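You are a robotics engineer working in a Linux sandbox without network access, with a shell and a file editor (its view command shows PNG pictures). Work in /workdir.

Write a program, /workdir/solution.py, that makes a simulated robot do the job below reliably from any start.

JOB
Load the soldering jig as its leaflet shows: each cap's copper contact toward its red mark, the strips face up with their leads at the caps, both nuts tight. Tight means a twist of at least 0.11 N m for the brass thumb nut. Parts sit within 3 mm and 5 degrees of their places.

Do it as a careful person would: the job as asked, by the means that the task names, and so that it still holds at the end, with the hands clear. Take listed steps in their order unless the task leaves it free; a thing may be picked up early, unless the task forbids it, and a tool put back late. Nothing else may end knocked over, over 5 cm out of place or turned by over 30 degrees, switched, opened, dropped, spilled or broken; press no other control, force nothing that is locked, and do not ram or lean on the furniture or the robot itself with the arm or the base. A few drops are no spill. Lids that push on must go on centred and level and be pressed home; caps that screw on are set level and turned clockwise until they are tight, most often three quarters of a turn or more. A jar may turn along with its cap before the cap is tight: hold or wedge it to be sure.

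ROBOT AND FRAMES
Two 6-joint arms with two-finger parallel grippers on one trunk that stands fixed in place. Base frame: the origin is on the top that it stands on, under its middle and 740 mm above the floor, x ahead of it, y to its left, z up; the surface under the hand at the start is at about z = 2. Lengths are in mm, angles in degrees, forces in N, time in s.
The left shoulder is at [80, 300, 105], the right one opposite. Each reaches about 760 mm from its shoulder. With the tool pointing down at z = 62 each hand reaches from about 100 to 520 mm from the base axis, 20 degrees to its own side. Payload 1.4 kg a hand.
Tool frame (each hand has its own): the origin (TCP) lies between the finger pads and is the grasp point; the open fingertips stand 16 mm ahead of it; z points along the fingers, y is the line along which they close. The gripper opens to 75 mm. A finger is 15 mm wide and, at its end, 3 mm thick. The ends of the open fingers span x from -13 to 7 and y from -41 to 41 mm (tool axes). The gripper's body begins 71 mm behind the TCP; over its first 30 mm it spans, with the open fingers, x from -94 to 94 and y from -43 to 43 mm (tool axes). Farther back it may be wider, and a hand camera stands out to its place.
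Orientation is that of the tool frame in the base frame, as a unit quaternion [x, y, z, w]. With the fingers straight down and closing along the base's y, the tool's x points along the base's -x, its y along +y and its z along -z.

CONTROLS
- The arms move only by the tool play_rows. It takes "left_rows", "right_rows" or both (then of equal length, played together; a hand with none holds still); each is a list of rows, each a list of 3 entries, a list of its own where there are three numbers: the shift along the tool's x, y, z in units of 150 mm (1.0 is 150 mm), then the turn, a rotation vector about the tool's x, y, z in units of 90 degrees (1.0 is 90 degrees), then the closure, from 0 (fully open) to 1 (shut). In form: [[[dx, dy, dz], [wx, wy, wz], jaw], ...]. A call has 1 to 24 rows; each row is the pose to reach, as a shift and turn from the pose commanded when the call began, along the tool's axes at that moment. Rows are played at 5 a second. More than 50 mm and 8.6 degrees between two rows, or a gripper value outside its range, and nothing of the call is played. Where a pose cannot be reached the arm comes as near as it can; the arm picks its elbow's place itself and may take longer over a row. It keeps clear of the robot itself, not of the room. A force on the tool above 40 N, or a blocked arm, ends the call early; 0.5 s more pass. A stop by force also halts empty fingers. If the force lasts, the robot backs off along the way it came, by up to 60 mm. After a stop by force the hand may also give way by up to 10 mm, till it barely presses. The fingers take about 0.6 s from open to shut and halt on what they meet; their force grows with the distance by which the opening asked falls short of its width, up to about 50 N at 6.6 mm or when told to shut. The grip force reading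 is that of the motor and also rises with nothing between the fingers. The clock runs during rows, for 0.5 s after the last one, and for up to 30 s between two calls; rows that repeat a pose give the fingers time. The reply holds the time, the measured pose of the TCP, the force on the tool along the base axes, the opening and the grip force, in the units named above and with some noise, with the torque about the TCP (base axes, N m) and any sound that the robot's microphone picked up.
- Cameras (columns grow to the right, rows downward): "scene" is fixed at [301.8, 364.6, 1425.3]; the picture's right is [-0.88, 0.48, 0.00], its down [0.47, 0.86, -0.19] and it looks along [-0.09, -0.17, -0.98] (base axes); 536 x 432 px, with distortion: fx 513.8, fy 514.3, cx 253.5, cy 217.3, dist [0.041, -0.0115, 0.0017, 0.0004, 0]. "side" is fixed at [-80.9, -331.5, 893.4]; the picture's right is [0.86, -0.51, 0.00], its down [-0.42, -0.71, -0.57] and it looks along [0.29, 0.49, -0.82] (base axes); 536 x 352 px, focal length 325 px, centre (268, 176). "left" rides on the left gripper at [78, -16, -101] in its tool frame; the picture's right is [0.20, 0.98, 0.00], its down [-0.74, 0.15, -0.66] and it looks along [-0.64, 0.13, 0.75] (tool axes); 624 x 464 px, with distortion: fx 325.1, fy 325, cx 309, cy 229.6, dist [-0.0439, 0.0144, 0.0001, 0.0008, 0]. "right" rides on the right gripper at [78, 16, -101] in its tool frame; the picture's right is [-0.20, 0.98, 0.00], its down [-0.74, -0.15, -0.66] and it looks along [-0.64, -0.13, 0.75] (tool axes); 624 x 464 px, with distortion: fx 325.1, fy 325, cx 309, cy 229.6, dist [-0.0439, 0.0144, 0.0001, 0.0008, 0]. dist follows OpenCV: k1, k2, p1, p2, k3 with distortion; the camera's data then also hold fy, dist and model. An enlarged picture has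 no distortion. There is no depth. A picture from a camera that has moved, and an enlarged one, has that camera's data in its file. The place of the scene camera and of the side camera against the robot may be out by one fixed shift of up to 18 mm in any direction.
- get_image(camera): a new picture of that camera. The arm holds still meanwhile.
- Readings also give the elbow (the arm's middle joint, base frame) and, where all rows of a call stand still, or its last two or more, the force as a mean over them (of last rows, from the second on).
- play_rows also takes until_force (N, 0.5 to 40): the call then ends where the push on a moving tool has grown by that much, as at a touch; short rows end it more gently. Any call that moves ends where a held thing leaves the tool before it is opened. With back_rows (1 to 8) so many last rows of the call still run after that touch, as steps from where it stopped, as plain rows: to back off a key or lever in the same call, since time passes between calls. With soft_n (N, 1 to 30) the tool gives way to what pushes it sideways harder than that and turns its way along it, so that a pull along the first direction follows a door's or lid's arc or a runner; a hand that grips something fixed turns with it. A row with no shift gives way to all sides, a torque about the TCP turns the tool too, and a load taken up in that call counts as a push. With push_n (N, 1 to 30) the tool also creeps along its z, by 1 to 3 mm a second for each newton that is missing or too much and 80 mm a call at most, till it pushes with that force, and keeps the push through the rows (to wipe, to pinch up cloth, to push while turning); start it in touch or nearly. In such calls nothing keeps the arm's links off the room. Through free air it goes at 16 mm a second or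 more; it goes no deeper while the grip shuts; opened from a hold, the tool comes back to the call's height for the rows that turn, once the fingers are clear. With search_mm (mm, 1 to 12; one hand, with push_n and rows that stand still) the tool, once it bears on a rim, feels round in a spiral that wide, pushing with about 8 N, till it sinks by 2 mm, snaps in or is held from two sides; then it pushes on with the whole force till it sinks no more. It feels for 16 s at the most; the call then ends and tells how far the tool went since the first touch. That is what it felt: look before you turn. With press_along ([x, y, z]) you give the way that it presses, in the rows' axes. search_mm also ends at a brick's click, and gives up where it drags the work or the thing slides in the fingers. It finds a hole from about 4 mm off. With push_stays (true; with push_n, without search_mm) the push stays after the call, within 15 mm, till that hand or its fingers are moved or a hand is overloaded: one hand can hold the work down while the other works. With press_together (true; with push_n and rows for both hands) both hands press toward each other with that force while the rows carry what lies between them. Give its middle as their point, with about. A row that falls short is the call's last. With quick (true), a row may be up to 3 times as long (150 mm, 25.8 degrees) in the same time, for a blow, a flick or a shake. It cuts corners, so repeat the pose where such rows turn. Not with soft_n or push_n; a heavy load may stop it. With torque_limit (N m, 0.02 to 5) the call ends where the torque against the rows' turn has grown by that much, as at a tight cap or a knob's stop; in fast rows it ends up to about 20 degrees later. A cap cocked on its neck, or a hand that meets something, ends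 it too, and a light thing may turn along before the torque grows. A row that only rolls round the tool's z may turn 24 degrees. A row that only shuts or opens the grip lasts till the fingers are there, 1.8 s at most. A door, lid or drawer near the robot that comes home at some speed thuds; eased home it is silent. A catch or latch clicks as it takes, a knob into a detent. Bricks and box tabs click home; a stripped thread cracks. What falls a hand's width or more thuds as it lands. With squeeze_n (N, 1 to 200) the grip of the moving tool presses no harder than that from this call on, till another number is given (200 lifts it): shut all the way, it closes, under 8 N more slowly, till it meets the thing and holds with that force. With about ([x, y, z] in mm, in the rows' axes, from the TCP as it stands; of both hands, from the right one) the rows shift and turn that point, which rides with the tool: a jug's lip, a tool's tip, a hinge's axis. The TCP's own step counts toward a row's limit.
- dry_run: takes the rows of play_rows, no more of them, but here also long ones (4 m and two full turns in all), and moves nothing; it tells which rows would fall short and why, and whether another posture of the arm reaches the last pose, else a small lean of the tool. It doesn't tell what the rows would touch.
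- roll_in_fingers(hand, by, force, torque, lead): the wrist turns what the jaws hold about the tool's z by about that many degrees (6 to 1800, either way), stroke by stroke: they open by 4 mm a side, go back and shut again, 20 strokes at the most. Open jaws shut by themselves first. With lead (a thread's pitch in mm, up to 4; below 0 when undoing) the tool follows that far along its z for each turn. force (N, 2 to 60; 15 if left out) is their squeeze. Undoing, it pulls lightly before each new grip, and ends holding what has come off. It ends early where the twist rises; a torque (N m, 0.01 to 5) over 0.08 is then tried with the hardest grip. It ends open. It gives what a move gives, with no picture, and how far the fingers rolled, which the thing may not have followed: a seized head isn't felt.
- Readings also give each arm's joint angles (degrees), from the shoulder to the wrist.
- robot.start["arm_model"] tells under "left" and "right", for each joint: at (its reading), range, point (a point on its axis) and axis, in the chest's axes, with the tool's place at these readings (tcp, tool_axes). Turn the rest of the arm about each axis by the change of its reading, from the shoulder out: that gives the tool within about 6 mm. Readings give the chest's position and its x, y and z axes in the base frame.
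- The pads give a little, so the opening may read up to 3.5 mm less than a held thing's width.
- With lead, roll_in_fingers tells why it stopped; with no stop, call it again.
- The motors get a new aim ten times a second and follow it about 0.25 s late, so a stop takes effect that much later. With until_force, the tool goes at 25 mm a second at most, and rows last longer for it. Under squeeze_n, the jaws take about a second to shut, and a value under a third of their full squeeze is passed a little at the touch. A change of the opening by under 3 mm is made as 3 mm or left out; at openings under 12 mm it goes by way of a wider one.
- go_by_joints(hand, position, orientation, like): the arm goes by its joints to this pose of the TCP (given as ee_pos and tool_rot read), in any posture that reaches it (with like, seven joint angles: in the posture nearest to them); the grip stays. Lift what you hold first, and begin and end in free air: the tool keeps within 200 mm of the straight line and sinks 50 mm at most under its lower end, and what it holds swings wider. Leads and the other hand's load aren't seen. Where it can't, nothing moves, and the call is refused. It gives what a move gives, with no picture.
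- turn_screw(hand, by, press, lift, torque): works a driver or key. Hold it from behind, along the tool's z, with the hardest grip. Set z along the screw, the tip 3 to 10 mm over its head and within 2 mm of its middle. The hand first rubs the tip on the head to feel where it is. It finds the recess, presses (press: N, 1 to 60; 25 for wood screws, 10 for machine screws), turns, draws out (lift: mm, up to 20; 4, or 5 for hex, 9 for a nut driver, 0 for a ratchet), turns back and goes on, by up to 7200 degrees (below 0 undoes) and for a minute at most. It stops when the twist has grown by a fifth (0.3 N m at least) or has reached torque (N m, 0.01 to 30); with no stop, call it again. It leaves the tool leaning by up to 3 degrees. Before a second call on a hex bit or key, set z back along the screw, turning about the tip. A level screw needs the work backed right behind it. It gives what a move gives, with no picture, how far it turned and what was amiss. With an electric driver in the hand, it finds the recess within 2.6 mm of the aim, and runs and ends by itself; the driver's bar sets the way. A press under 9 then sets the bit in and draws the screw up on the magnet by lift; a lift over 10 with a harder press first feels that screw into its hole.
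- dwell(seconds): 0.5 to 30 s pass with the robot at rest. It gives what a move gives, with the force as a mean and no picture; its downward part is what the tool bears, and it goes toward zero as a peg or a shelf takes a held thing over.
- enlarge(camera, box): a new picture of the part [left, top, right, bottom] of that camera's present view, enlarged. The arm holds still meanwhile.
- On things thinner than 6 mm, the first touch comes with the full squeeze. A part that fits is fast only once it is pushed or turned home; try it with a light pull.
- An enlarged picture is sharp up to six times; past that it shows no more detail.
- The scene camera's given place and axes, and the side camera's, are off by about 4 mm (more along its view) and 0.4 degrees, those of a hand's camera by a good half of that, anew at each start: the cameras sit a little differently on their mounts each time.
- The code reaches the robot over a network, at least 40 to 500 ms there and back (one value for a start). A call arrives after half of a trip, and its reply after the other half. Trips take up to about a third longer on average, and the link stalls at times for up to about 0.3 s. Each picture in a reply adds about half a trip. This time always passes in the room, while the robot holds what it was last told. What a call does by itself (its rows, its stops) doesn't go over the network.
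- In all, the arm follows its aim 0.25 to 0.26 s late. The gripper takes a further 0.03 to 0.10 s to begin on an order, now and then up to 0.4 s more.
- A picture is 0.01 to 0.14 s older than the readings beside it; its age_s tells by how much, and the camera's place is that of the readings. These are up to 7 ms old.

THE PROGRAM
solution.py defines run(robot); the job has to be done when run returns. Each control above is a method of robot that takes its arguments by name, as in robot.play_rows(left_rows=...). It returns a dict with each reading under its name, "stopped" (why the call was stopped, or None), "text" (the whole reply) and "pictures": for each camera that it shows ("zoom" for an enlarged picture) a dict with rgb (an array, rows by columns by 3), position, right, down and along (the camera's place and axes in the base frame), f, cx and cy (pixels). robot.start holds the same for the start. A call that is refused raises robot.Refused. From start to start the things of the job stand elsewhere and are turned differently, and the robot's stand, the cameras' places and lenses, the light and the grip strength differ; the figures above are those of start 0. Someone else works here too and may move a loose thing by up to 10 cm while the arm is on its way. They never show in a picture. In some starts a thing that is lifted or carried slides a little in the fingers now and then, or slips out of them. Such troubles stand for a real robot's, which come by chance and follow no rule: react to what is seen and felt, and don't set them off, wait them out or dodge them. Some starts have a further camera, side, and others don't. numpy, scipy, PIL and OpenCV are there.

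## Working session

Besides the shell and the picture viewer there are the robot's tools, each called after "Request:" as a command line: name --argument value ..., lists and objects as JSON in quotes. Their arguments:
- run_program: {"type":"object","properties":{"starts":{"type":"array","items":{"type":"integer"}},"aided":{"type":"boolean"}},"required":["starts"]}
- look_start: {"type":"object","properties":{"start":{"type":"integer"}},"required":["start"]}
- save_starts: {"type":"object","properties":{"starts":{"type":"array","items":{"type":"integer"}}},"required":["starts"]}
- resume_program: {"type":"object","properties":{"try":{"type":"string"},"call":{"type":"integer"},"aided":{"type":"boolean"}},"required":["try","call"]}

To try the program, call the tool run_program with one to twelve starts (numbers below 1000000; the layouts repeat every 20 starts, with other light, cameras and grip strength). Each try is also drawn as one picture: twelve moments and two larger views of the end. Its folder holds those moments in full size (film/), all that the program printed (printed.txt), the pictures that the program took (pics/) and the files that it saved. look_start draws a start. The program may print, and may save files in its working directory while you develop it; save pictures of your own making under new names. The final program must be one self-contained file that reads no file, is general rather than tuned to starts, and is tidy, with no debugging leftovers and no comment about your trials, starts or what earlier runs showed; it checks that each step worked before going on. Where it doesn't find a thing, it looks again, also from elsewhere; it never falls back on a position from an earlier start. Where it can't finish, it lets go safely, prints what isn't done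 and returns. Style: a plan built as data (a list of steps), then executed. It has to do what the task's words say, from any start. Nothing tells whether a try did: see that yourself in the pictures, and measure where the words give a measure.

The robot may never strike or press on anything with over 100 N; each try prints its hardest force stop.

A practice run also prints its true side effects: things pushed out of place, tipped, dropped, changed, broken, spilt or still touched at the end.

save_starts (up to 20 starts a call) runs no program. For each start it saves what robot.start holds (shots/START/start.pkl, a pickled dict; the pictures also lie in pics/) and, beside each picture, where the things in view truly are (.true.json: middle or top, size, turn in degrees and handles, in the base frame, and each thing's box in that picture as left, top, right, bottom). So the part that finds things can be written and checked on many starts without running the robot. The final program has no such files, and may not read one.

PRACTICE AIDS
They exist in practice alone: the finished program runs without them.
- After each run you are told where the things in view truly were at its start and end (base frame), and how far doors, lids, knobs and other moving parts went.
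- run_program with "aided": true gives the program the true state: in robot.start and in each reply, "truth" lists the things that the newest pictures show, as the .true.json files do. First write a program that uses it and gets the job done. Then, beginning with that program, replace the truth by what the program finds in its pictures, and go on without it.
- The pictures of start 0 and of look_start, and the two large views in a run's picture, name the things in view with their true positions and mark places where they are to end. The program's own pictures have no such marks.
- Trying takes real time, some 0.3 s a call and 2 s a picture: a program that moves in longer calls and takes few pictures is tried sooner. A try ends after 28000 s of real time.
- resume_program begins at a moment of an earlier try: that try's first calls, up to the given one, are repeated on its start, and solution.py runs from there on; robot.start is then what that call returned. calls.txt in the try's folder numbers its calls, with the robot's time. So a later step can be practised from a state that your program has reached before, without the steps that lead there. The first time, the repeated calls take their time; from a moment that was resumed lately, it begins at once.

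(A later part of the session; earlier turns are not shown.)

```bash
cd /workdir && cat src/4_arm.py
```

```text
# -------------------------------------------------------------------------------- arms
# A hand's frame is the tool frame moved to the fingertips. Joints are counted as azimuth,
# shoulder, elbow, wrist pitch, wrist yaw and roll.

SIDES = dict(left=1, right=-1)
JOINT_LOW = np.array([-148, -88, 25, -88, -88, -118])
JOINT_HIGH = np.array([148, 118, 175, 88, 88, 118])
JOINT_FRICTION = np.array([.07, .22, .12, .45, .45, .45])    # how far a joint trails its aim
JOINT_STIFFNESS = np.array([250, 400, 350, 15, 15, 10])       # N m a radian
SHAKE = np.outer((3, -3, 2.4, -2.4, 1.8, -1.8, 1.2, -1.2, .6, 0), JOINT_FRICTION * (1, 1, -1, -1, 1, 1))
FLEX = .08      # mm a newton that the fingertips give upward without the readings showing it
TIP_AHEAD, FULL_OPENING = 16, 75
LINKS = (((0, 1, 0), (20, 0, 0)), ((0, 1, 0), (0, 0, 264)), ((0, 1, 0), (245, 0, 60)),
         ((0, 0, 1), (74, 0, 0)), ((1, 0, 0), (0, 0, 0)))
WRIST_TO_HAND = pose((166.3 + TIP_AHEAD, 0, -44), (0, 90, 0))

# Cross-sections (z, x range, y range) of a finger, from its pad, and of the parts behind it.
FINGER = ((.4, (-5.8, 5.6), (0, 2.8)), (-11.5, (-16.5, 5.6), (0, 5)), (-25, (-27, 6), (0, 7.6)),
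          (-66, (-45, 10), (0, 23)), (-87, (-45, 12), (0, 26)))
PALM = ((-84, (-96, 12), span(72)), (-125, (-96, 12), span(72)))
WRIST = ((-125, (-96, 12), span(45)), (-190, (-110, 10), span(45)))
FINGER_OUTLINE = np.array([(5.3, 7.2, -24.5), (5.5, 2.6, .3), (4.7, 0, 0), (-5.6, 0, 0), (-16, 0, -11.5)])


def shoulder(side):
    return np.array([60., 300 * SIDES[side], 105])


def link_frames(side, joints):
    frames = [flat(*shoulder(side), joints[0])]
    for (axis, offset), angle in zip(LINKS, joints[1:] - (0, 90, 0, 0, 0)):
        frames.append(frames[-1] @ pose(offset, np.multiply(axis, angle)))
    return frames + [frames[-1] @ WRIST_TO_HAND]


def joints_for(side, hand):
    """Inverse kinematics; out of reach, the elbow comes out straighter than its limit."""
    wrist = hand @ inv(WRIST_TO_HAND)
    centre, along = wrist[:3, 3] - shoulder(side), wrist[:3, 0]
    azimuth = math.atan2(centre[1], centre[0])
    ahead, aside, up = along @ flat(yaw=math.degrees(azimuth))[:3, :3]
    slope = math.atan2(ahead, up) % (2 * math.pi)
    r, h = norm(centre[:2]) - 20 - 74 * math.sin(slope), centre[2] - 74 * math.cos(slope)
    upper, fore = 264, math.hypot(245, 60)
    bend = math.acos(np.clip((r * r + h * h - upper ** 2 - fore ** 2) / (2 * upper * fore), -1, 1))
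    lift = math.atan2(r, h) - math.atan2(fore * math.sin(bend), upper + fore * math.cos(bend))
    elbow = bend + math.atan2(60, 245)
    joints = np.degrees([azimuth, lift, elbow, slope - lift - elbow, math.asin(np.clip(aside, -1, 1)), 0])
    unrolled = link_frames(side, joints)[-1]
    joints[5] = yaw_of(inv(unrolled) @ hand)
    return joints


def spring(side, joints, force):
    """How far the joints must be aimed beyond their place for the fingertips to push so."""
    frames = link_frames(side, joints)
    axes = [(0, 0, 1), *(axis for axis, _ in LINKS)]
    torques = [T[:3, :3] @ axis @ np.cross((frames[-1] - T)[:3, 3], force) for T, axis in zip(frames, axes)]
    return np.degrees(torques / JOINT_STIFFNESS / 1000)


def joint_margin(joints):
    return min((joints - JOINT_LOW).min(), (JOINT_HIGH - joints).min())


def section_corners(sections):
    return np.array([[(x, y, z) for x, y in itertools.product(xs, ys)] for z, xs, ys in sections], float)


def gripper_corners(opening):
    """For either finger and for the palm, the corners of each cross-section."""
    finger = section_corners(FINGER) + (0, opening / 2, 0)
    return [finger, finger * (1, -1, 1), section_corners(PALM)]


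def finger_edges(picture, T):
    """The silhouettes of the fully open fingertips."""
    parts = []
    for sign in (1, -1):
        corners = (FINGER_OUTLINE + (0, FULL_OPENING / 2, 0)) * (1, sign, 1)
        middle = picture.project(apply(T, corners.mean(0)))
        for a, b, count in zip(corners, corners[1:], (14, 3, 8, 8)):
            points = np.linspace(a, b, count + 2)[1:-1]
            uv = picture.project(apply(T, points))
            across = unit(uv[-1] - uv[0])[::-1] * (1, -1)
            parts.append((points, uv, np.tile(across * np.sign(across @ (uv[0] - middle)), (count, 1))))
    points, uv, normals = (np.vstack(column) for column in zip(*parts))
    changes = unit(np.array([LOG_COLOURS[c] - LOG_COLOURS["black"] for c in ("mat", "table")]))
    return Edges(points, uv, normals, np.tile(changes, (len(uv), 1, 1)))


class Calibration:
    """Where a hand truly is for given joint readings, learnt from its sightings of the jig."""
    # base shift and tilt, joint offsets, joint sag under gravity, hand shift and turn
    SPREAD = np.array([12, 12, 6, .3, .3, *[2] * 6, .5, 1, 3, 3, 4, 4, 4, .4, .4, .4])
    NOISE = np.array([.7, .7, .7, .17, .17, .17])

    def __init__(self, side):
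        self.side, self.values, self.sightings = side, np.zeros(len(self.SPREAD)), []
        self.local = np.eye(4)      # what the latest sighting left unexplained

    def terms(self, joints, values):
        upper, fore, hand = np.radians(np.cumsum(joints[1:4]))
        yaw = math.radians(joints[4])
        wrist_load = .22 * math.sin(hand) * math.cos(yaw)
        elbow_load = wrist_load + .55 * math.sin(fore - .2)
        loads = (elbow_load + .8 * math.sin(upper), elbow_load, wrist_load,
                 -.12 * math.cos(hand) * math.sin(yaw))
        base = pose(shoulder(self.side) + values[:3], (*values[3:5], 0)) @ pose(-shoulder(self.side))
        return base, values[5:11] + (0, *values[11:15] * loads, 0), pose(values[15:18], values[18:])

    def predicted(self, joints, values):
        base, offsets, tool = self.terms(joints, values)
        return base @ link_frames(self.side, joints + offsets)[-1] @ tool

    def hand(self, joints):
        return self.predicted(joints, self.values) @ self.local

    def joints(self, hand):
        base, _, tool = self.terms(np.zeros(6), self.values)
        joints = true = joints_for(self.side, inv(base) @ hand @ inv(tool @ self.local))
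        for _ in range(2):
            joints = true - self.terms(joints, self.values)[1]
        return joints

    def misses(self, values):
        changes = [inv(seen) @ self.predicted(joints, values) for joints, seen in self.sightings]
        return np.array([np.r_[T[:3, 3], turn_of(T)] / self.NOISE for T in changes])

    def learn(self, joints, hand):
        """Take in a sighting from a new posture, and drop any that the others contradict."""
        fresh = all(abs(other - joints).max() > 12 for other, _ in self.sightings)
        if fresh:
            self.sightings.append((joints, hand))
        while fresh:
            self.values = least_squares(
                lambda values: np.r_[self.misses(values).ravel(), values / self.SPREAD],
                self.values, x_scale=self.SPREAD, max_nfev=8, loss="soft_l1", f_scale=2).x
            errors = norm(self.misses(self.values), axis=1)
            note("      learnt", errors, level=2)  #DBG
            fresh = len(errors) > 3 and errors.max() > 9
            if fresh:
                del self.sightings[errors.argmax()]
        self.local = inv(self.predicted(joints, self.values)) @ hand


class Arm:
    """One arm, moved and read in the world frame."""

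    def __init__(self, robot, side):
        self.robot, self.side, self.calibration = robot, side, Calibration(side)
        self.jaw, self.idle, self.bias = 0., 0., np.zeros(6)
        self.read(robot.start)
        self.forget_aim()
        self.mount = self.given_mount = inv(self.reading) @ Picture(robot.start["pictures"][side]).pose

    @property
    def hand(self):
        return self.calibration.hand(self.joints)

    @property
    def unloaded_hand(self):
        """Where the fingertips are while they bear on something, the arm's give allowed for."""
        return raised(self.hand, FLEX * max(0, self.force[2] - self.idle))

    def read(self, reply):
        tool = pose(reply[f"{self.side}_ee_pos"])
        tool[:3, :3] = Rotation.from_quat(reply[f"{self.side}_tool_rot"]).as_matrix()
        self.reading = tool @ flat(z=TIP_AHEAD)
        self.joints = joints_for(self.side, self.reading)
        self.width = reply[f"{self.side}_gripper_width"]
        self.force = np.array(reply.get(f"{self.side}_mean force", reply[f"{self.side}_contact_force"]))
        self.torque = np.array(reply[f"{self.side}_wrist_torque"])
        self.reply = reply

    def forget_aim(self):
        """After a stop of either arm, rows count from about where the hand is."""
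        self.aim, self.aim_known = self.reading, False
        self.target, self.trail = self.joints, np.zeros(6)

    def restore_aim(self):
        """In free air: state the aim outright, so that rows count from a known pose."""
        if not self.aim_known:
            joints = np.clip(self.joints, JOINT_LOW + 1, JOINT_HIGH - 1)
            self.aim = link_frames(self.side, joints)[-1]
            tool = self.aim @ flat(z=-TIP_AHEAD)
            self.read(self.robot.go_by_joints(
                hand=self.side, position=tool[:3, 3].tolist(), like=self.reply[f"{self.side}_joint angles"],
                orientation=Rotation.from_matrix(tool[:3, :3]).as_quat().tolist()))
            self.aim_known = True

    def set_out(self):
        """Before a long move: drop what held only at the last place."""
        self.calibration.local, self.bias = np.eye(4), np.zeros(6)
        self.restore_aim()

    def play(self, aims, **options):
        """Send poses, as the robot reckons them, as rows."""
        back = flat(z=-TIP_AHEAD)
        for first in range(0, len(aims), 24):
            batch = aims[first:first + 24]
            changes = [inv(self.aim @ back) @ T @ back for T in batch]
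            rows = [[(T[:3, 3] / 150).tolist(), (turn_of(T) / 90).tolist(), self.jaw] for T in changes]
            self.read(self.robot.play_rows(**{f"{self.side}_rows": rows}, **options))
            self.aim = batch[-1]
            dev_trace(self, options)  #DBG
            if self.reply["stopped"] or any("out of reach" in key for key in self.reply):
                note("   STOPPED", self.side, self.reply["stopped"], [k for k in self.reply if "reach" in k])  #DBG
                self.forget_aim()
                raise Stopped(f"the {self.side} arm stopped: {self.reply['stopped'] or 'out of reach'}")

    def follow(self, route, step=35, rest=2, shake=False, **options):
        """Go through joint readings, leading each joint by its friction.

        A shake at the end, which dies away, leaves each joint free of its friction.
        """
        if min(map(joint_margin, route)) < -.5:
            raise Trouble(f"a pose is out of the {self.side} arm's reach")
        aims, command = [], joints_for(self.side, self.aim)
        for joints in route:
            self.trail = np.clip(self.trail + 5 * (joints - self.target), -JOINT_FRICTION, JOINT_FRICTION)
            goal = np.clip(joints + self.bias + self.trail, JOINT_LOW + .3, JOINT_HIGH - .3)
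            aims += self.rows_between(command, goal, step)
            self.target, command = joints, goal
        if shake:
            self.trail = np.zeros(6)
            aims += [link_frames(self.side, self.target + self.bias + swing)[-1] for swing in SHAKE]
        self.play(aims + aims[-1:] * rest, **options)

    def rows_between(self, start, goal, step):
        for count in itertools.count(1):
            aims = [link_frames(self.side, q)[-1] for q in np.linspace(start, goal, count + 1)]
            if all(norm((inv(A) @ B)[:3, 3]) < step and norm(turn_of(inv(A) @ B)) < 7.5
                   for A, B in zip(aims, aims[1:])):
                return aims[1:]

    def line(self, hand, step=8, **options):
        """Move the fingertips straight to a pose."""
        start = self.hand
        change = inv(start) @ hand
        count = int(max(norm(change[:3, 3]) / step, norm(turn_of(change)) / 5)) + 1
        shares = np.linspace(0, 1, count + 1)[1:]
        poses = [start @ pose(change[:3, 3] * t, turn_of(change) * t) for t in shares]
        self.follow([self.calibration.joints(T) for T in poses], **options)

    def within_reach(self, hand):
        """The pose, drawn toward the shoulder as far as the arm's reach demands."""
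        inward = unit((shoulder(self.side) - hand[:3, 3]) * (1, 1, 0))
        poses = (pose(way * inward) @ hand for way in range(0, 120, 3))
        return next((T for T in poses if joint_margin(self.calibration.joints(T)) > 1), hand)

    def lift(self, height, step=6):
        self.line(self.within_reach(raised(self.hand, height)), step)

    def press(self, steps, **options):
        """In touch with something: go through (pose, force) pairs."""
        route = [self.calibration.joints(T) for T, _ in steps]
        self.follow([q + spring(self.side, q, force) for q, (_, force) in zip(route, steps)], **options)

    def settle(self, hand, within=1., reach=0, tries=5):
        """Move to a pose until the fingertips, and points `reach` mm from them, are that near."""
        for _ in range(tries):
            self.line(hand, rest=1, shake=True)
            self.bias = np.clip(self.bias + .3 * (self.target - self.joints), -.5, .5)
            change = inv(hand) @ self.hand
            note("      settle", self.hand[:3, 3] - hand[:3, 3], turn_of(change), level=2)  #DBG
            if norm(change[:3, 3]) + reach * math.radians(norm(turn_of(change))) < within:
                break

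    def touch_down(self, depth, step=1.2, force=5):
        """Lower the hand until it bears on something; its pose at first touch, or None."""
        start, self.idle = self.calibration.hand(self.target), np.clip(self.force[2], -1, 2)
        for drop in np.arange(step, depth + step, step):
            self.follow([self.calibration.joints(raised(start, -drop))], rest=3)
            note("      down", drop, self.hand[2, 3] - start[2, 3] + drop, self.force, level=2)  #DBG
            if self.force[2] - self.idle > force:
                return self.unloaded_hand
        return None

    def set_opening(self, width, squeeze=200):
        self.jaw = float(np.clip(1 - width / FULL_OPENING, 0, 1))
        self.play([self.aim] * (2 if width else 5), squeeze_n=squeeze)

    def adopt(self, data):
        """A picture from this hand's camera, placed in the world and with the gripper masked."""
        picture = Picture(data)
        self.joints = joints_for(self.side, picture.pose @ inv(self.given_mount))
        picture.pose = self.mount
        for corners in gripper_corners(self.width):
            for near, far in zip(corners, corners[1:]):
                hull = cv2.convexHull(picture.project(np.vstack([near, far])).round().astype(np.int32))
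                cv2.fillConvexPoly(picture.hidden, hull, 1)
        picture.hidden = cv2.dilate(picture.hidden, np.ones((7, 7), np.uint8))
        picture.pose = self.hand @ self.mount
        return picture

    def look(self):
        return self.adopt(self.robot.get_image(camera=self.side)["pictures"][self.side])

    def look_closer(self, picture, points):
        box = picture.box_around(points)
        return self.adopt(self.robot.enlarge(camera=self.side, box=box)["pictures"]["zoom"])

    def find_fingertips(self):
        """Correct the camera's place on the hand by where it sees the open fingers."""
        wide = self.look()
        hand = self.hand
        close = self.look_closer(wide, apply(hand, [(0, -56, -25), (0, 56, -25), (0, 0, 8)]))
        wide.pose = close.pose = hand @ self.mount
        fit = Fit(slide_edges(wide, finger_edges, [hand], 16)[1])
        for picture in (wide, close):
            fit = fit_edges([picture], finger_edges, hand, fit.pose, hand, (3, 3, 3, .01, .01, .01), (5, 3))
        note("fingertips", self.side, (inv(hand) @ fit.pose)[:3, 3], fit.share)  #DBG
        if fit.good(.6):
            self.mount = inv(fit.pose) @ close.pose
        return fit.good(.6)
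```

```bash
cd /workdir && cat src/5_parts.py
```

```text
# ------------------------------------------------------------------------------- parts

@dataclass(eq=False)
class Grip:
    hand: np.ndarray        # in the part's frame
    width: float
    opening: float
    cost: float
    seats: bool = True      # whether the part can be seated when held like this

    def holds(self, arm):
        return abs(arm.width + 1 - self.width) < 3


def grips(tip, yaws, width, opening, pitches=(0, -15, 15, -30, 30), leans=(0,), cost=0, steepest=30):
    """Grips at one spot of a part; those that lean or pitch too steeply only move it aside."""
    found = []
    for lean, pitch, yaw in itertools.product(leans, pitches, yaws):
        rise = np.abs(np.sin(np.radians((pitch, lean)))) @ (4, .4 * opening)
        awkward = abs(pitch) / 10 + max(pitch - 10, 0) / 8 + abs(lean) / 3
        found.append(Grip(hand_pose(tip + rise * UP, yaw, pitch, lean), width, opening, cost + awkward,
                          not lean and abs(pitch) <= steepest))
    return found


@dataclass(eq=False)
class Kind:
    name: str
    solids: list
    colour: str             # what it mostly shows from above, and how clearly at the least
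    clear: float
    turns: range            # the yaws that differ in outline
    alike: tuple            # the yaws that make no difference at all
    seats: list             # in the jig's frame, in the order of loading
    entry: float            # how far above its seat it begins to engage
    grips: list
    squeeze: float
    spots: list             # where it may be put down for a new grip
    play: tuple             # how far from their places its corners may be seen, along x and y
    tip: float = 0          # how far it is tipped to enter a recess; 0 if it goes onto pins
    match: float = .55      # the share of its edges that must be found
    roll: np.ndarray = None     # if it lies the wrong way up: how it is put down, and what it then is
    becomes: "Kind" = None
    catches: list = ()          # or the grips with which the other hand takes it over

    @property
    def family(self):
        return self.becomes.family if self.becomes else self

    @property
    def height(self):
        return max(s.z[1] for s in self.solids if s.sharp)

    @property
    def reach(self):
        return footprint(self.solids).max() / 2

    def corners(self, margin=0):
        x, y = footprint(self.solids) / 2 + margin
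        return grid(span(x), span(y), (0, self.height))

    def lies_level(self, T):
        return np.ptp(apply(T, self.corners()[::2])[:, 2]) < 2.5

    def underside(self):
        """Points all over what the part shows from below, drawn in so that its sides may touch things."""
        half, middle = footprint(self.solids) / 2, (*self.solids[0].centre, 0)
        points = grid(*(np.linspace(*span(size - .5), int(size)) for size in half), [0])
        heights = levels([(self.solids, np.eye(4))], points + middle, -1)
        points = points * (*1 - 2.5 / half, 0) + middle + np.outer(np.minimum(heights, 99) - heights.min(), UP)
        return points[heights < self.height]

    def overlap(self, A, B):
        """Whether two such parts would lie on one another."""
        width = footprint(self.solids).min()
        end = np.r_[footprint(self.solids) - width, 0] / 2
        a, b = (apply(T, np.linspace(-end, end, 30))[:, :2] for T in (A, B))
        return norm(a[:, None] - b, axis=2).min() < width + 3


CAP_PLAY = 3.5      # degrees that a cap may seem turned in its pocket
CAP_TURNING_GRIPS = grips((0, 0, 9), (0, 180), 26, 36)
BOARD_SPOTS = [(112, y, BOARD_TOP) for y in (-130, -78, -26, 26, 78, 130)]
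MAT_SPOTS = [(x, y, MAT_TOP) for x in (20, 100, 180) for y in (-195, 195)]
ANY_YAW = tuple(range(0, 360, 20))
STEEP = (0, -15, 15, -30, 30, 45)
ANY_TILT = dict(pitches=STEEP, leans=(0, -9, 9))

CAPS = Kind(
    "cap", CAP, "blue", clear=.1, turns=range(1), alike=(0,),
    seats=[flat(0, y, BOARD_TOP) for y in LANES[::-1]], entry=2.4, play=(1.6, 1.6), tip=8, squeeze=30,
    grips=(grips((0, 0, 6.2), (90, -90), 12.6, 24, **ANY_TILT)
           + grips((0, 0, 6.2), (0, 180), 26, 37, cost=.5, **ANY_TILT)),
    spots=[flat(*spot, yaw) for spot in BOARD_SPOTS[2:] for yaw in range(0, 360, 45)])
PLATES = Kind(
    "keeper plate", PLATE, "steel", clear=.2, turns=range(0, 360, 4), alike=(0,),
    seats=[flat(z=17.5)], entry=PIN_TOP - 17.5, play=(2.3, 2.3), squeeze=45, match=.62,
    grips=(grips((-29.2, 0, 6), (0, 180), 59.2, 73, steepest=15)
           + grips((-29.2, 0, 6), (90, -90), 10, 24, cost=2, steepest=-1, **ANY_TILT)),
    spots=[flat(119, 0, BOARD_TOP), *(flat(x, 215, MAT_TOP, yaw) for x in (105, 45) for yaw in (90, -90))])
STRIPS = Kind(
    "strip", STRIP, "white", clear=.55, turns=range(0, 180, 3), alike=(0,),
    seats=[flat(105, y, RAIL_TOP) for y in LANES], entry=2, play=(1.7, 1.3), tip=14, squeeze=22,
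    grips=[grip for x, cost in ((-18, 0), (8, 1), (-32, 1))
           for grip in grips((x, 0, -3.5), (0, 180), 10.4, 21, (0, -15, 15, 30), cost=cost)],
    spots=[flat(105, y, 27) for y in (-78, -26)])
BARS = Kind(
    "pressure bar", BAR, "yellow", clear=.15, turns=range(0, 180, 2), alike=(0, 180),
    seats=[flat(STUD_X, 0, 26.6)], entry=STUD_TOP - 26.6, play=(2.5, 2.5), squeeze=45, match=.45,
    grips=([grip for z, opening, cost in ((4, 24, 0), (6, 19, 1.5), (8, 17.5, 3))
            for grip in grips((0, 0, z), (90,), 14, opening, cost=cost)]
           + [grip for y in (-70, 70, -100, 100)
              for grip in grips((0, y, 3), (90,), 14, 24, leans=(0, -9, 9), cost=abs(y) / 18, steepest=-1)]),
    spots=[flat(105, -195, MAT_TOP, 90), flat(-80, -60, MAT_TOP), flat(112, 0, 27.3)])
NUTS = Kind(
    "nut", NUT, "brass", clear=.28, turns=range(1), alike=ANY_YAW,
    seats=[flat(STUD_X, y, THREAD_TOP) for y in (STUD_Y, -STUD_Y)], entry=STUD_TOP - THREAD_TOP,
    play=(2, 2), squeeze=25,
    grips=(grips((0, 0, 3), (0,), 25.4, 38, steepest=0, **ANY_TILT)
           + grips((0, 0, 6), (0,), 25.4, 36, (-15, 30, 45), cost=1.5, steepest=0)),
    spots=[flat(*spot) for spot in BOARD_SPOTS + MAT_SPOTS])
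KINDS = (CAPS, PLATES, STRIPS, BARS, NUTS)


def rolling_grips(tip):
    return grips(tip, (180,), 25.4, 38, (-36,), steepest=45) + grips(tip, (0,), 25.4, 38, (42,), steepest=45)


def rolled(before, after):
    """Most of a quarter turn about a point that lies at these heights; the part falls the rest."""
    return pose(after * UP, (0, 80, 0)) @ flat(z=-before)


# A nut that has fallen may lie on its rim or upside down. One or two rolls set it right.
OPEN_SPOTS = MAT_SPOTS + [(170, -300, MAT_TOP), *itertools.product((20, 100, 180), (290, 360), [MAT_TOP])]
NUTS_ON_RIM = replace(
    NUTS, name="nut on its rim", solids=NUT_ON_RIM, clear=.3, match=.45, turns=range(0, 180, 10),
    alike=(0,), squeeze=45, roll=rolled(12.7, 9.5), becomes=NUTS,
    grips=(rolling_grips((3, 0, 5.5))
           + grips((0, 0, 5), (0, 180), 25.4, 38, steepest=-1, **ANY_TILT)
           + grips((0, 0, 5), (90, -90), 12, 30, cost=2, steepest=-1, **ANY_TILT)),
    spots=[flat(*spot, yaw) for spot in OPEN_SPOTS for yaw in range(0, 360, 30)])
UPTURNED_NUTS = replace(
    NUTS, name="upturned nut", solids=UPTURNED_NUT, squeeze=45, roll=rolled(4.5, 13.3), becomes=NUTS_ON_RIM,
    grips=rolling_grips((3, 0, 2)) + grips((0, 0, 2), (0,), 25.4, 38, steepest=-1, **ANY_TILT),
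    spots=[flat(*spot) for spot in OPEN_SPOTS])

# An upturned cap or plate is passed to the other hand, which takes it from the opposite side.
UPTURNED_CAPS = replace(
    CAPS, name="upturned cap", solids=UPTURNED_CAP, alike=ANY_YAW, becomes=CAPS,
    grips=grips((0, 0, 5), (0,), 41.8, 56), catches=grips((0, 0, -4), (90, -90), 41.8, 68, (0,)),
    spots=[flat(*spot, yaw) for spot in BOARD_SPOTS for yaw in range(0, 360, 45)])
UPTURNED_PLATES = replace(
    PLATES, name="upturned keeper plate", solids=UPTURNED_PLATE, becomes=PLATES,
    grips=[grip for y in span(26) for grip in grips((0, y, 16), (0, 180), 21, 48, STEEP, steepest=45)],
    catches=grips((-29.2, 0, 9), (90, -90), 10, 40))
UPTURNED = {kind.family: kind for kind in (UPTURNED_CAPS, UPTURNED_PLATES, UPTURNED_NUTS)}


@dataclass(eq=False)
class Part:
    kind: Kind
    pose: np.ndarray
    seat: int = None        # which seat it is in, if any


# What tells a part's ends apart (copper contact, solder pads, collar): the points where it
# shows, the solids that may hide it, and a vote from the colours seen there.
MARKS = {
    CAPS: (grid((-13.5, -10.5), (-4.5, -1.5, 1.5, 4.5), [4.25]), CAP[2:3],
           lambda red, green, blue: np.mean(red > blue - .1) - .4),
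    STRIPS: (grid(np.arange(-73, -62, .7), np.arange(-3.5, 3.6, .7), [2]), [],
             lambda red, green, blue: min(np.ptp(np.percentile(green, (5, 80))), .4) - .2),
    NUTS_ON_RIM: (grid((6, 7, 8), (-2, 0, 2), [18.3]), NUT_ON_RIM,
                  lambda red, green, blue: np.mean(red > green + .05) - .4)}


def faces_backward(pictures, kind, T):
    """Whether a part's mark shows at the other end than T says."""
    (points, hiding, vote), votes = MARKS[kind], 0
    for picture, sign in itertools.product(pictures, (1, -1)):
        world = apply(T, points * (sign, sign, 1))
        seen = picture.shows(world) & (first_hits([(hiding, T)], picture.eye, world - picture.eye)[1] > 1)
        if seen.mean() > .45:
            votes += sign * vote(*picture.colours(world[seen]).T)
    note("      votes", kind.name, votes, level=2 if kind is NUTS_ON_RIM else 3)  #DBG
    return votes < -.1


def upside_down(picture, kind, T):
    """Whether a part shows its underside: a nut's collar, or the plain back of a cap or plate."""
    def contrast(points, cut):
        points = np.c_[points, np.full(len(points), kind.solids[kind.family is NUTS].z[1])]
        return np.ptp(np.percentile(picture.colours(apply(T, points)).mean(1), (cut, 100 - cut)))

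    def rings(*radii):
        return [(r * math.cos(a), r * math.sin(a)) for r in radii for a in np.arange(0, 6.2, .26)]

    if kind.family is NUTS:
        note("      collar", contrast(rings(4.6, 5.3, 6, 6.7), 5), contrast(rings(8.5, 9.5), 5), level=2)  #DBG
        return contrast(rings(4.6, 5.3, 6, 6.7), 5) > 2 * contrast(rings(8.5, 9.5), 5) + .1
    if kind.family is CAPS:
        note("      plain", contrast(rings(8, 11, 14, 17), 10), level=2)  #DBG
        return contrast(rings(8, 11, 14, 17), 10) < .4
    if kind.family is PLATES: note("      plain", contrast(grid([kind.solids[1].centre[0]], range(-60, 61, 3), [0])[:, :2], 15), level=2)  #DBG
    return kind.family is PLATES and contrast([(kind.solids[1].centre[0], y) for y in range(-60, 61, 3)], 15) < .5


def measure(pictures, part, spread, others, search=0, turns=(0,), pivot=None):
    """Fit a part, turning it end for end where its marks say so."""
    kind = part.kind
    if kind is NUTS_ON_RIM:
        fit = locate(pictures, WHEEL, part.pose @ WHEEL_ON_RIM, spread, others, search, turns, part.pose)
        return replace(fit, pose=fit.pose @ inv(WHEEL_ON_RIM))
    solids = HELD_NUT if kind is NUTS and pivot is not None else kind.solids
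    fit = locate(pictures, solids, part.pose, spread, others, search, turns, pivot)
    if kind in (CAPS, STRIPS) and pivot is None and faces_backward(pictures, kind, fit.pose):
        fit = locate(pictures, kind.solids, fit.pose @ flat(yaw=180), spread, others)
    return fit


LEVEL_SPREAD = (10, 10, 1.5, .5, .5, 10)    # of a loose part about the pose expected
LEANING_SPREAD = (10, 10, 3, 5, 5, 10)
TILTS = ((0, 0, 0), (14, 0, 0), (-14, 0, 0), (0, 14, 0), (0, -14, 0))


class Bench:
    """What is known of the work place. The jig, as first seen, fixes the world frame."""
    AREA = ((-190, 480), (-520, 520))       # where parts may lie, in the jig's frame

    def __init__(self, robot):
        self.robot, self.parts = robot, []
        self.jig = self.rack = self.leaflet = self.overview = self.first_tiles = None
        self.camera_error = np.eye(4)

    def bodies(self, *without):
        rack = [] if self.rack is None else [(RACK, self.rack)]
        return [(JIG, self.jig), *rack, *((p.kind.solids, p.pose) for p in self.parts if p not in without)]

    def room(self, *without):
        """All that the arms must keep clear of, with a wider berth for parts in their seats."""
        seated = [p for p in self.parts if p.seat is not None and p not in without]
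        return Room([*self.bodies(*without, *seated), (LEAFLET, self.leaflet), (NEIGHBOURS, self.jig),
                     (ROBOT, np.eye(4)), *(([s.padded(3) for s in p.kind.solids], p.pose) for p in seated)])

    def landmarks(self):
        """The jig's model with the strips that lie in its slots, and the other bodies."""
        strips = self.seated(STRIPS)
        solids = [s.shifted(STRIPS.seats[p.seat][:3, 3]) for p in strips for s in STRIP]
        return JIG + solids, self.bodies(*strips)[1:]

    def loose(self, kind):
        return [p for p in self.parts if kind in (p.kind, p.kind.family) and p.seat is None]

    def seated(self, kind):
        return [p for p in self.parts if p.kind is kind and p.seat is not None]

    def on_jig(self, kinds):
        """The parts of these kinds that lie above the jig's board, in the order of loading."""
        return [p for kind in kinds for p in self.parts if p.kind is kind and p.pose[2, 3] > BOARD_TOP + 1]

    def free_seats(self, kind):
        return sorted(set(range(len(kind.seats))) - {p.seat for p in self.seated(kind)})

    def heights(self, points, without=None):
        return np.maximum(MAT_TOP, levels(self.bodies(without), points))

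    def is_free(self, kind, T, without=None):
        """Whether nothing stands higher than a resting spot where the part would cover it."""
        x, y = footprint(kind.solids) / 2 + 4
        points = grid(*(np.linspace(-half, half, int(half / 2) + 2) for half in (x, y)), [0])
        if kind.solids[0].radius:
            points = points[norm(points, axis=1) <= x]
        return self.heights(apply(T, points), without).max() < T[2, 3] + .5

    def settled(self, kind, T):
        """The pose into which a part tips when it is laid level on what is under its place in T."""
        middle, half = kind.underside.mean(0), (footprint(kind.solids) / 2 + 20).astype(int)
        frame = flat(*apply(T, middle)[:2], 0, yaw_of(T))
        ground = self.heights(apply(frame, grid(*(range(-n, n) for n in half), [0]))).reshape(2 * half)
        tilt, steps = np.zeros(3), grid(range(-3, 4), range(-3, 4), [0]) * (*50 / half[::-1], 0)
        for scale in (*[1] * 11, .3, .1):
            tilts = tilt + scale * steps
            points = (kind.underside - middle) @ Rotation.from_rotvec(-tilts, degrees=True).as_matrix()
            x, y = (points[..., :2] + half + .5).astype(int).transpose(2, 0, 1)
            heights = (ground[x, y] - points[..., 2]).max(1)
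            tilt, height = tilts[heights.argmin()], heights.min()
        return frame @ pose(height * UP, tilt) @ pose(-middle)

    def scene(self, points=None):
        """A picture from the scene camera, enlarged around the points if there are any."""
        if points is None:
            picture = self.overview = Picture(self.robot.get_image(camera="scene")["pictures"]["scene"])
        else:
            box = self.overview.box_around(points)
            picture = Picture(self.robot.enlarge(camera="scene", box=box)["pictures"]["zoom"])
        picture.pose = self.camera_error @ picture.pose
        return picture

    def find_jig(self):
        spread = (20, 20, 20, .4, .4, 4)
        view = TopView([self.scene()], np.eye(4), ((50, 750), (-500, 700)), BOARD_TOP, 4)
        for _, guess in view.find(JIG, ("wood", "rail"), range(-45, 46, 3), 2):
            fit = locate([self.overview], JIG, guess, spread, search=10)
            close = self.scene(apply(fit.pose, [(x, y, 0) for x in (-50, 210) for y in span(170)]))
            fit = locate([close], JIG, fit.pose, spread)
            if fit.good():
                self.jig = flat(*fit.pose[:2, 3], 0, yaw_of(fit.pose))
                self.camera_error = self.jig @ inv(fit.pose)
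                self.overview.pose = self.camera_error @ self.overview.pose
                note("jig", fit.pose[:3, 3], turn_of(fit.pose), fit.share)  #DBG
                return
        raise Trouble("the jig was not found")

    def find_leaflet(self):
        """The stand whose white front has the clearest lower and side borders."""
        def face(up, y):
            return up * LEAFLET_RIDGE / LEAFLET_HEIGHT, y, MAT_TOP + up

        half, picture = LEAFLET_WIDTH / 2, self.overview
        borders = [(face(up, s * (half - 5)), face(up, s * (half + 6)))
                   for up in range(20, 220, 14) for s in (1, -1)]
        borders += [(face(6, y), (-6, y, MAT_TOP)) for y in range(-195, 200, 26)]
        places = grid(range(200, 400, 3), range(-200, 200, 4), [0])
        paper, best = colour_evidence(picture.log - picture.cast, "paper"), -np.inf
        for yaw in range(-10, 11, 2):
            points = apply(self.jig, places[:, None] + apply(flat(yaw=yaw), np.reshape(borders, (-1, 3))))
            seen = picture.sample(paper, picture.project(points))
            score = (seen[:, ::2] - seen[:, 1::2]).mean(1)
            if score.max() > best:
                best, self.leaflet = score.max(), self.jig @ flat(*places[score.argmax()], yaw)
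        note("leaflet", (inv(self.jig) @ self.leaflet)[:2, 3], yaw_of(self.leaflet), float(best))  #DBG

    def survey(self, kinds):
        """Find the loose parts of these kinds afresh with the scene camera."""
        (x0, x1), (y0, y1) = self.AREA
        xs, ys = np.linspace(x0, x1, 3), np.linspace(y0, y1, 5)
        tiles = [self.scene(apply(self.jig, [(x, y, 10) for x in xs[i:i + 2] for y in ys[j:j + 2]]))
                 for i in range(2) for j in range(4)]
        upset = [p for p in self.loose(NUTS) if p.kind.becomes]     # their way up is known, but hard to see
        self.parts = [p for p in self.parts if p.seat is not None or p.kind.family not in kinds]
        for part in upset:
            self.parts += self.confirmed(part.kind, levelled(part.pose), self.scene)
        for kind in sorted(kinds, key=lambda kind: -kind.reach):    # small parts may lie on large ones
            self.spot(kind, tiles, self.scene)
        self.first_tiles = self.first_tiles or tiles
        for tile, before in zip(tiles, self.first_tiles):
            tile.cover_unchanged(before)
        for kind in filter(self.missing, kinds):
            self.spot(kind, tiles, self.scene)

    def sight_seated(self, part):
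        """Measure from above a part that was put into its seat."""
        kind, others, spread = part.kind, self.bodies(part), (3, 3, .3, .3, .3, 4)
        picture = self.scene(apply(part.pose, kind.corners(60)))
        jig = locate([picture], JIG, self.jig, (.5, .5, .01, .01, .01, .1), self.bodies()[1:])
        picture.pose = self.jig @ inv(jig.pose) @ picture.pose
        fit = measure([picture], part, spread, others)
        if not fit.good(.6):
            turns = range(-40, 41, 8) if kind is CAPS else (-4, 0, 4)
            fit = max(fit, measure([picture], part, spread, others, 5, turns), key=Fit.score)
        note("  inspected", kind.name, part.seat, (inv(part.pose) @ fit.pose)[:3, 3], yaw_of(inv(part.pose) @ fit.pose), fit.share)  #DBG
        return fit

    def in_seat(self, part):
        kind, fit = part.kind, self.sight_seated(part)
        off, points = inv(part.pose) @ fit.pose, kind.corners() * (not kind.solids[0].radius)
        return (fit.good(.45) and (abs(apply(off, points) - points)[:, :2] < kind.play).all()
                and (kind is not CAPS or abs(yaw_of(off)) < CAP_PLAY))

    def inspect(self, kinds):
        """Forget the parts of these kinds that were seated but are not seen in their seats."""
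        self.parts = [p for p in self.parts if p.seat is None or p.kind not in kinds or self.in_seat(p)]

    def missing(self, kind):
        return len(kind.seats) - sum(p.kind.family is kind.family for p in self.parts)

    def lowered(self, kind, T):
        """The pose T, moved up or down until the part just touches what is under it."""
        T = levelled(T) if kind.lies_level(T) else T
        points = apply(T, kind.underside)
        return raised(T, (self.heights(points) - points[:, 2]).max())

    def resting(self, picture, kind, T, search):
        """Fit a loose part near T, trying the ways in which it could rest there."""
        def tried(start, search=5):
            level = kind.lies_level(start)
            fit = measure([picture], Part(kind, start), LEVEL_SPREAD if level else LEANING_SPREAD,
                          self.bodies(), search, turns)
            note("        tried", kind.name, (inv(self.jig) @ start)[:3, 3], tilt_of(start), "->", (inv(self.jig) @ fit.pose)[:3, 3], tilt_of(fit.pose), fit.share, fit.matched, level=3)  #DBG
            return replace(fit, pose=levelled(fit.pose)) if level else fit

        def merit(fit):
            return fit.share + .08 * kind.lies_level(fit.pose)

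        turns = range(0, 360, 15) if kind is CAPS else (-12, 0, 12) if kind is NUTS_ON_RIM else (0,)
        if kind is STRIPS and self.rack is None:
            return tried(flat(*T[:2, 3], RACK_TOP, yaw_of(T)), search)
        first = tried(self.settled(kind, T), search)
        best = tried(self.settled(kind, first.pose))
        if abs(best.pose - first.pose)[2, 3] < 1.5:
            best = max(best, first, key=merit)
        for _ in range(3 if kind.family in (CAPS, PLATES) else 0):
            if merit(best) < .95:
                starts = [levelled(best.pose), *(best.pose @ pose(turn=turn) for turn in TILTS)]
                best = max((tried(self.lowered(kind, start)) for start in starts), key=merit)
                best = tried(self.lowered(kind, best.pose))
        return best if tilt_of(best.pose) < 45 else Fit(T)

    def confirmed(self, kind, T, closer):
        """The loose part that a closer look shows near T, as a list of one or none."""
        search = 25 if kind is BARS else 14
        picture = closer(apply(self.settled(kind, T), kind.corners(search + 6)))
        for way_up in [kind, UPTURNED[kind]] if kind in UPTURNED else [kind]:
            fit = self.resting(picture, way_up, T @ flat(yaw=180 * (way_up is not kind)), search)
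            note("  spotted", way_up.name, fit.share, fit.matched, (inv(self.jig) @ fit.pose)[:3, 3], yaw_of(fit.pose), tilt_of(fit.pose), dev_truth(kind.family, fit.pose))  #DBG
            if fit.good(kind.match) and (kind.becomes or upside_down(picture, way_up, fit.pose) != (way_up is kind)):
                backward = kind is NUTS_ON_RIM and faces_backward([picture], kind, fit.pose)
                return [Part(way_up, fit.pose @ flat(yaw=180 * backward))]
        return []

    def spot(self, kind, pictures, closer):
        """Add the parts of a kind that show in the pictures and are not yet known."""
        level, eye = RACK_TOP if kind is STRIPS else MAT_TOP, pictures[0].eye
        top = next(s.z[1] for s in kind.solids if s.colour == kind.colour)
        view = TopView(pictures, self.jig, self.AREA, level + top, 3 if kind.reach > 100 else 2)
        for score, T in view.find(kind.solids, (kind.colour,), kind.turns, len(kind.seats) + 4):
            known = any(p.kind.family is kind.family and norm((p.pose - T)[:2, 3]) < 12 for p in self.parts)
            drawn = first_hits([(LEAFLET_CORE, self.leaflet)], eye, (T[:3, 3] - eye)[None])[1] < 1
            if known or drawn or score < kind.clear or not self.missing(kind):
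                continue
            seats = [Part(kind.family, self.jig @ kind.seats[i], i) for i in self.free_seats(kind.family)]
            part = next((p for p in seats if norm((p.pose - T)[:2, 3]) < 20 and self.in_seat(p)), None)
            self.parts += [part] if part else self.confirmed(kind, T, closer)
        if kind is NUTS and self.missing(kind):
            self.spot(NUTS_ON_RIM, pictures, closer)
        if self.rack is None and self.loose(STRIPS):
            middle = np.median([p.pose[:2, 3] for p in self.loose(STRIPS)], 0)
            self.rack = flat(*middle, 0, np.median([yaw_of(p.pose) for p in self.loose(STRIPS)]))
```

```bash
cd /workdir && cat src/6_plan.py
```

```text
# ---------------------------------------------------------------------------- planning

DETOUR_COST = 6     # of putting a part down for a new grip
SCREW_OPENING = 44


class Room:
    """Solids to keep clear of."""

    def __init__(self, bodies):
        solids = [(s, T @ flat(*s.centre, np.mean(s.z))) for solids, T in bodies for s in solids]
        self.frames = np.array([T for _, T in solids])
        self.halves = np.array([(*s.half, np.ptp(s.z) / 2) for s, _ in solids])
        self.radii = np.array([s.radius for s, _ in solids])
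        extents = self.halves + np.outer(self.radii, (1, 1, 0))
        self.tops = self.frames[:, 2, 3] + (abs(self.frames[:, 2, :3]) * extents).sum(1)

    def gap(self, cloud):
        """The least distance from balls (x, y, z, radius) to any solid or to the table."""
        near = self.tops > cloud[:, 2].min() - 30
        rows = inv(self.frames[near])[:, :3].transpose(1, 2, 0)
        along, across, level = abs(cloud[:, :3] @ rows[:, :3] + rows[:, 3:]) - self.halves[near].T[:, None]
        side = np.hypot(along.clip(0), across.clip(0)) + np.maximum(along, across).clip(max=0) - self.radii[near]
        distance = np.hypot(side.clip(0), level.clip(0)) + np.maximum(side, level).clip(max=0)
        return (np.minimum(distance.min(1), cloud[:, 2] - MAT_TOP) - cloud[:, 3]).min()


def skin(sections, spacing, radius):
    """Balls over the sides of a body that is given by the corners of its cross-sections."""
    balls = []
    for near, far in zip(sections, sections[1:]):
        step = spacing(near[0, 2])
        for corners in np.linspace(near, far, int(abs(far[0, 2] - near[0, 2]) / step) + 2):
            for i, j in ((0, 1), (1, 3), (3, 2), (2, 0)):
                count = int(norm(corners[i] - corners[j]) / step) + 1
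                balls += [(*p, radius(p[2])) for p in np.linspace(corners[i], corners[j], count, False)]
    return balls


@functools.cache
def hand_cloud(opening):
    """The hand as balls; the farther from the fingertips, the more room they ask for."""
    camera = [(78, y, -117, 32) for y in (-16, 16)] + [(40, 0, -140, 25)]
    return np.array(camera + [
        ball for sections in (*gripper_corners(opening), section_corners(WRIST))
        for ball in skin(sections, lambda z: 6 + min(-z, 80) / 4, lambda z: np.interp(-z, (15, 85), (0, 7)))])


@functools.cache
def part_cloud(kind):
    corners = kind.corners(10 if kind is STRIPS else 0).reshape(4, 2, 3).transpose(1, 0, 2)
    return np.array(skin(corners, lambda z: 14, lambda z: 0))


def arm_cloud(arm, joints, opening, load=None):
    """The hand, the forearm and a load (kind, pose in the hand) as balls in the world."""
    def placed(T, cloud):
        return np.c_[apply(T, cloud[:, :3]), cloud[:, 3]]

    hand, frames = arm.calibration.hand(joints), link_frames(arm.side, joints)
    elbow, wrist, roll = (frames[i][:3, 3] for i in (2, 3, 4))
    links = np.vstack([np.linspace(elbow, wrist, 6)[2:], [roll]])
    clouds = [placed(hand, hand_cloud(opening)), np.c_[links, np.full(len(links), 55)]]
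    if load:
        clouds.append(placed(hand @ load[1], part_cloud(load[0])))
    return np.vstack(clouds)


def strain(arm, hand, opening, room, above=24):
    """A cost that grows as the hand nears the arm's limits or other things, there and above."""
    joints = [arm.calibration.joints(raised(hand, height)) for height in (0, above)]
    margin = min(map(joint_margin, joints))
    if margin < 2:
        return np.inf
    gap = min(room.gap(arm_cloud(arm, q, opening)) for q in joints)
    return np.inf if gap < .2 else max(0, 12 - margin) / 4 + max(0, 3 - gap)


def tipped(kind, goal, lead, angle, back=0, above=0):
    """A part at its seat with the edge toward `lead` lowest, just clear of the floor."""
    rise = footprint(kind.solids)[1] / 2 * math.sin(math.radians(angle)) + .3
    turned = pose(goal[:3, 3] - back * lead + (rise + above) * UP, angle * np.cross(UP, lead))
    return turned @ flat(yaw=yaw_of(goal))


def best_tip(arm, kind, goal, grip, room):
    """The cost, lead and angle of the easiest way to tip a part toward one of the fingers."""
    across = unit((goal @ grip.hand)[:3, 1] * (1, 1, 0))
    return min(((strain(arm, tipped(kind, goal, lead, kind.tip * share, 1.8) @ grip.hand, grip.width, room, 8)
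                 + 6 * (1 - share), lead, kind.tip * share)
                for lead in (across, -across) for share in (.3, .6, 1)), key=lambda way: way[0])


@dataclass
class Move:
    """One carry of a part."""
    cost: float
    part: Part = None
    arm: Arm = None
    grip: Grip = None
    origin: np.ndarray = None
    goal: np.ndarray = None
    seat: int = None            # none if the part is only put down for a new grip
    hold: np.ndarray = None     # the part's pose in the hand, while it is held

    def hand_at(self, T):
        return T @ inv(self.hold)

    def check_grip(self):
        if not self.grip.holds(self.arm):
            raise Trouble(f"the fingers do not hold the {self.part.kind.name}")


def best_handover(bench, arms, giver, kind, grip):
    """The cost and the pose in the air at which an upturned part changes hands, and the second carry."""
    receiver, room, ways = next(arm for arm in arms if arm is not giver), bench.room(), []
    meetings = [pose((x, 0, 250), (-90 * SIDES[giver.side], 0, 0)) @ flat(yaw=spin)
                for x in (260, 330) for spin in range(0, 360, 30)]
    spots = [bench.jig @ T for T in kind.spots if bench.is_free(kind.becomes, bench.jig @ T)]
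    for catch in kind.catches:
        taking = pose(kind.height * UP, (0, 180, 0)) @ catch.hand
        costs = [strain(giver, T @ grip.hand, grip.opening, room) + strain(receiver, T @ taking, catch.opening, room)
                 for T in meetings]
        meeting = meetings[np.argmin(costs)]
        for spot in (raised(T, max(0, 2 - catch.hand[2, 3])) for T in spots):
            ways.append((catch.cost + min(costs) + strain(receiver, spot @ catch.hand, catch.opening, room), meeting,
                         Move(0, None, receiver, catch, meeting @ taking @ inv(catch.hand), spot)))
    return min(ways, key=lambda way: way[0], default=(np.inf, None, None))


def best_move(bench, arms, kind, failures, in_the_way=()):
    """The cheapest carry of a part to its seat, or the first of two by way of a resting spot.

    A part that is in the way goes onto the mat, one that leans is first laid level, and one that
    lies the wrong way up is turned over. A part that lies on the seat goes before others; a way
    that has failed costs more.
    """
    seat = None if kind.becomes else min(bench.free_seats(kind), default=0)
    goal = bench.jig @ kind.seats[seat or 0]
    first = in_the_way or [part for part in bench.loose(kind) if kind.overlap(part.pose, goal)]
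    seat_room, spot_room = bench.room(*first), bench.room()
    spots = [bench.jig @ T for T in kind.spots if not in_the_way or T[2, 3] == MAT_TOP]
    ways = [(arm, grip) for arm in arms for grip in kind.grips]

    def blame(arm, hand):
        changes = (inv(T @ f.grip.hand) @ hand for f in failures if f.arm is arm
                   for T in ([f.origin, f.goal] if f.seat is None else [f.origin]))
        return sum(2 + 4 * math.exp(-norm(turn_of(T)) / 25) for T in changes if norm(T[:3, 3]) < 20)

    def easiest(arm, grip, places, room, above=24, roll=np.eye(4)):
        turned = (T @ flat(yaw=turn) @ roll for T in places for turn in kind.alike)
        return min(((strain(arm, T @ grip.hand, grip.opening, room, above) + blame(arm, T @ grip.hand), T)
                    for T in turned), key=lambda pair: pair[0], default=(np.inf, goal))

    @functools.cache
    def free(i, without=None):
        return bench.is_free(kind, spots[i], without)

    @functools.cache
    def seating(arm, grip):
        if not grip.seats:
            return np.inf, goal
        if kind.catches:
            return best_handover(bench, arms, arm, kind, grip)[:2]
        if kind.becomes:
            return easiest(arm, grip, [T for i, T in enumerate(spots) if free(i)], spot_room, roll=kind.roll)
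        cost, place = easiest(arm, grip, [goal], seat_room, max(24, kind.entry + 5))
        if kind.tip and cost < np.inf:
            cost += best_tip(arm, kind, goal, grip, seat_room)[0]
        return cost, place

    @functools.cache
    def onward(i):
        return min((grip.cost + seating(arm, grip)[0] + easiest(arm, grip, [spots[i]], spot_room)[0]
                    for arm, grip in ways if seating(arm, grip)[0] < np.inf), default=np.inf)

    takes, best = [], Move(np.inf)
    for part in first or bench.loose(kind):
        room, direct = bench.room(part), not in_the_way and (kind.becomes or kind.lies_level(part.pose))
        for arm, grip in ways:
            if grip.cost < best.cost:
                cost, origin = easiest(arm, grip, [part.pose], room)
                cost += grip.cost
                takes.append(Move(cost, part, arm, grip, origin))
                if direct and cost < best.cost and cost + seating(arm, grip)[0] < best.cost:
                    extra, place = seating(arm, grip)
                    best = Move(cost + extra, part, arm, grip, origin, place, seat)
    for take in sorted(takes, key=lambda move: move.cost):
        for i, spot in enumerate(spots):
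            if (take.cost + DETOUR_COST < best.cost and norm((spot - take.origin)[:2, 3]) > 10
                    and free(i, take.part)):
                cost, place = easiest(take.arm, take.grip, [spot], spot_room)
                cost += take.cost + DETOUR_COST
                if cost < best.cost and cost + onward(i) < best.cost:
                    best = replace(take, cost=cost + onward(i), goal=place)
    return best if best.part else None


def best_turn(bench, arms, cap, seen):
    """The arm and grip that most easily turn a cap from how it is seen to how it belongs."""
    def cost(arm, grip):
        return grip.cost + sum(strain(arm, T @ grip.hand, grip.opening, room) for T in (seen, cap.pose))

    room = bench.room(cap)
    arm, grip = min(itertools.product(arms, CAP_TURNING_GRIPS), key=lambda way: cost(*way))
    if cost(arm, grip) == np.inf:
        raise Trouble("neither hand can turn the cap back")
    return arm, grip


def screw_pose(nut, yaw):
    return hand_pose(nut.pose[:3, 3] + 4.5 * UP, yaw)


def best_stroke(bench, arms, nut):
    """The arm that turns a nut most easily, and the clockwise run of yaws that it goes through."""
    room, yaws = bench.room(nut), -7. * np.arange(74)
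    costs = [[strain(arm, screw_pose(nut, yaw), SCREW_OPENING, room) for yaw in yaws] for arm in arms]
    for count in (22, 14, 7):
        runs = np.lib.stride_tricks.sliding_window_view(costs, count, axis=1).sum(2)
        if runs.min() < np.inf:
            arm, first = np.unravel_index(runs.argmin(), runs.shape)
            return arms[arm], yaws[first:first + count]
    raise Trouble("neither hand can turn the nut")


def hand_at_rest(side, azimuth, radius, height, yaw=0):
    return hand_pose(apply(flat(*shoulder(side)[:2], 0, azimuth), (radius, 0, height)), azimuth + yaw)


def crossings(side, start, goal, heights):
    """Poses to pass between two places: directly, drawn in, or by way of one near the shoulder."""
    def ends(height):
        return [raised(T, max(0, height - T[2, 3])) for T in (start, goal)]

    def drawn_in(T, radius):
        outward = T[:2, 3] - shoulder(side)[:2]
        return flat(*unit(outward) * min(0, radius - norm(outward))) @ T

    yield from map(ends, heights)
    for radius, (first, last) in itertools.product((330, 240), map(ends, heights)):
        yield [first, drawn_in(first, radius), drawn_in(last, radius), last]
    for height, azimuth, radius, yaw in itertools.product(
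            heights[-2:], range(-60, 61, 20), (200, 300), range(-90, 91, 45)):
        first, last = ends(height)
        yield [first, hand_at_rest(side, azimuth, radius, height, yaw), last]


def route_to(arm, goal, room, opening, load=None, heights=(45, 65, 85, 110, 140)):
    """Joint readings that lead up, across and down to a pose, as low and direct as is clear."""
    def within_limits(T):
        return np.clip(arm.calibration.joints(arm.within_reach(T)), JOINT_LOW + 1, JOINT_HIGH - 1)

    def gaps(route, load):
        return (room.gap(arm_cloud(arm, joints, opening, load)) for a, b in zip(route, route[1:])
                for joints in np.linspace(a, b, int(abs(b - a).max() / 4) + 2))

    best = least = min(1, room.gap(arm_cloud(arm, arm.joints, opening)) - 1)
    choice, end = None, within_limits(goal)
    for poses in crossings(arm.side, arm.hand, goal, heights):
        route = [within_limits(T) for T in poses]
        if all(gap > best for gap in gaps(route, load)) and min(gaps([route[-1], end], None)) > least:
            best, choice = min(gaps(route, load)), [*route, end]
        if best > 14:
            break
    note("    route", float(best), len(choice or ()), level=2)  #DBG
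    if choice is None:
        raise NoWay(f"the {arm.side} arm has no clear way")
    return choice
```

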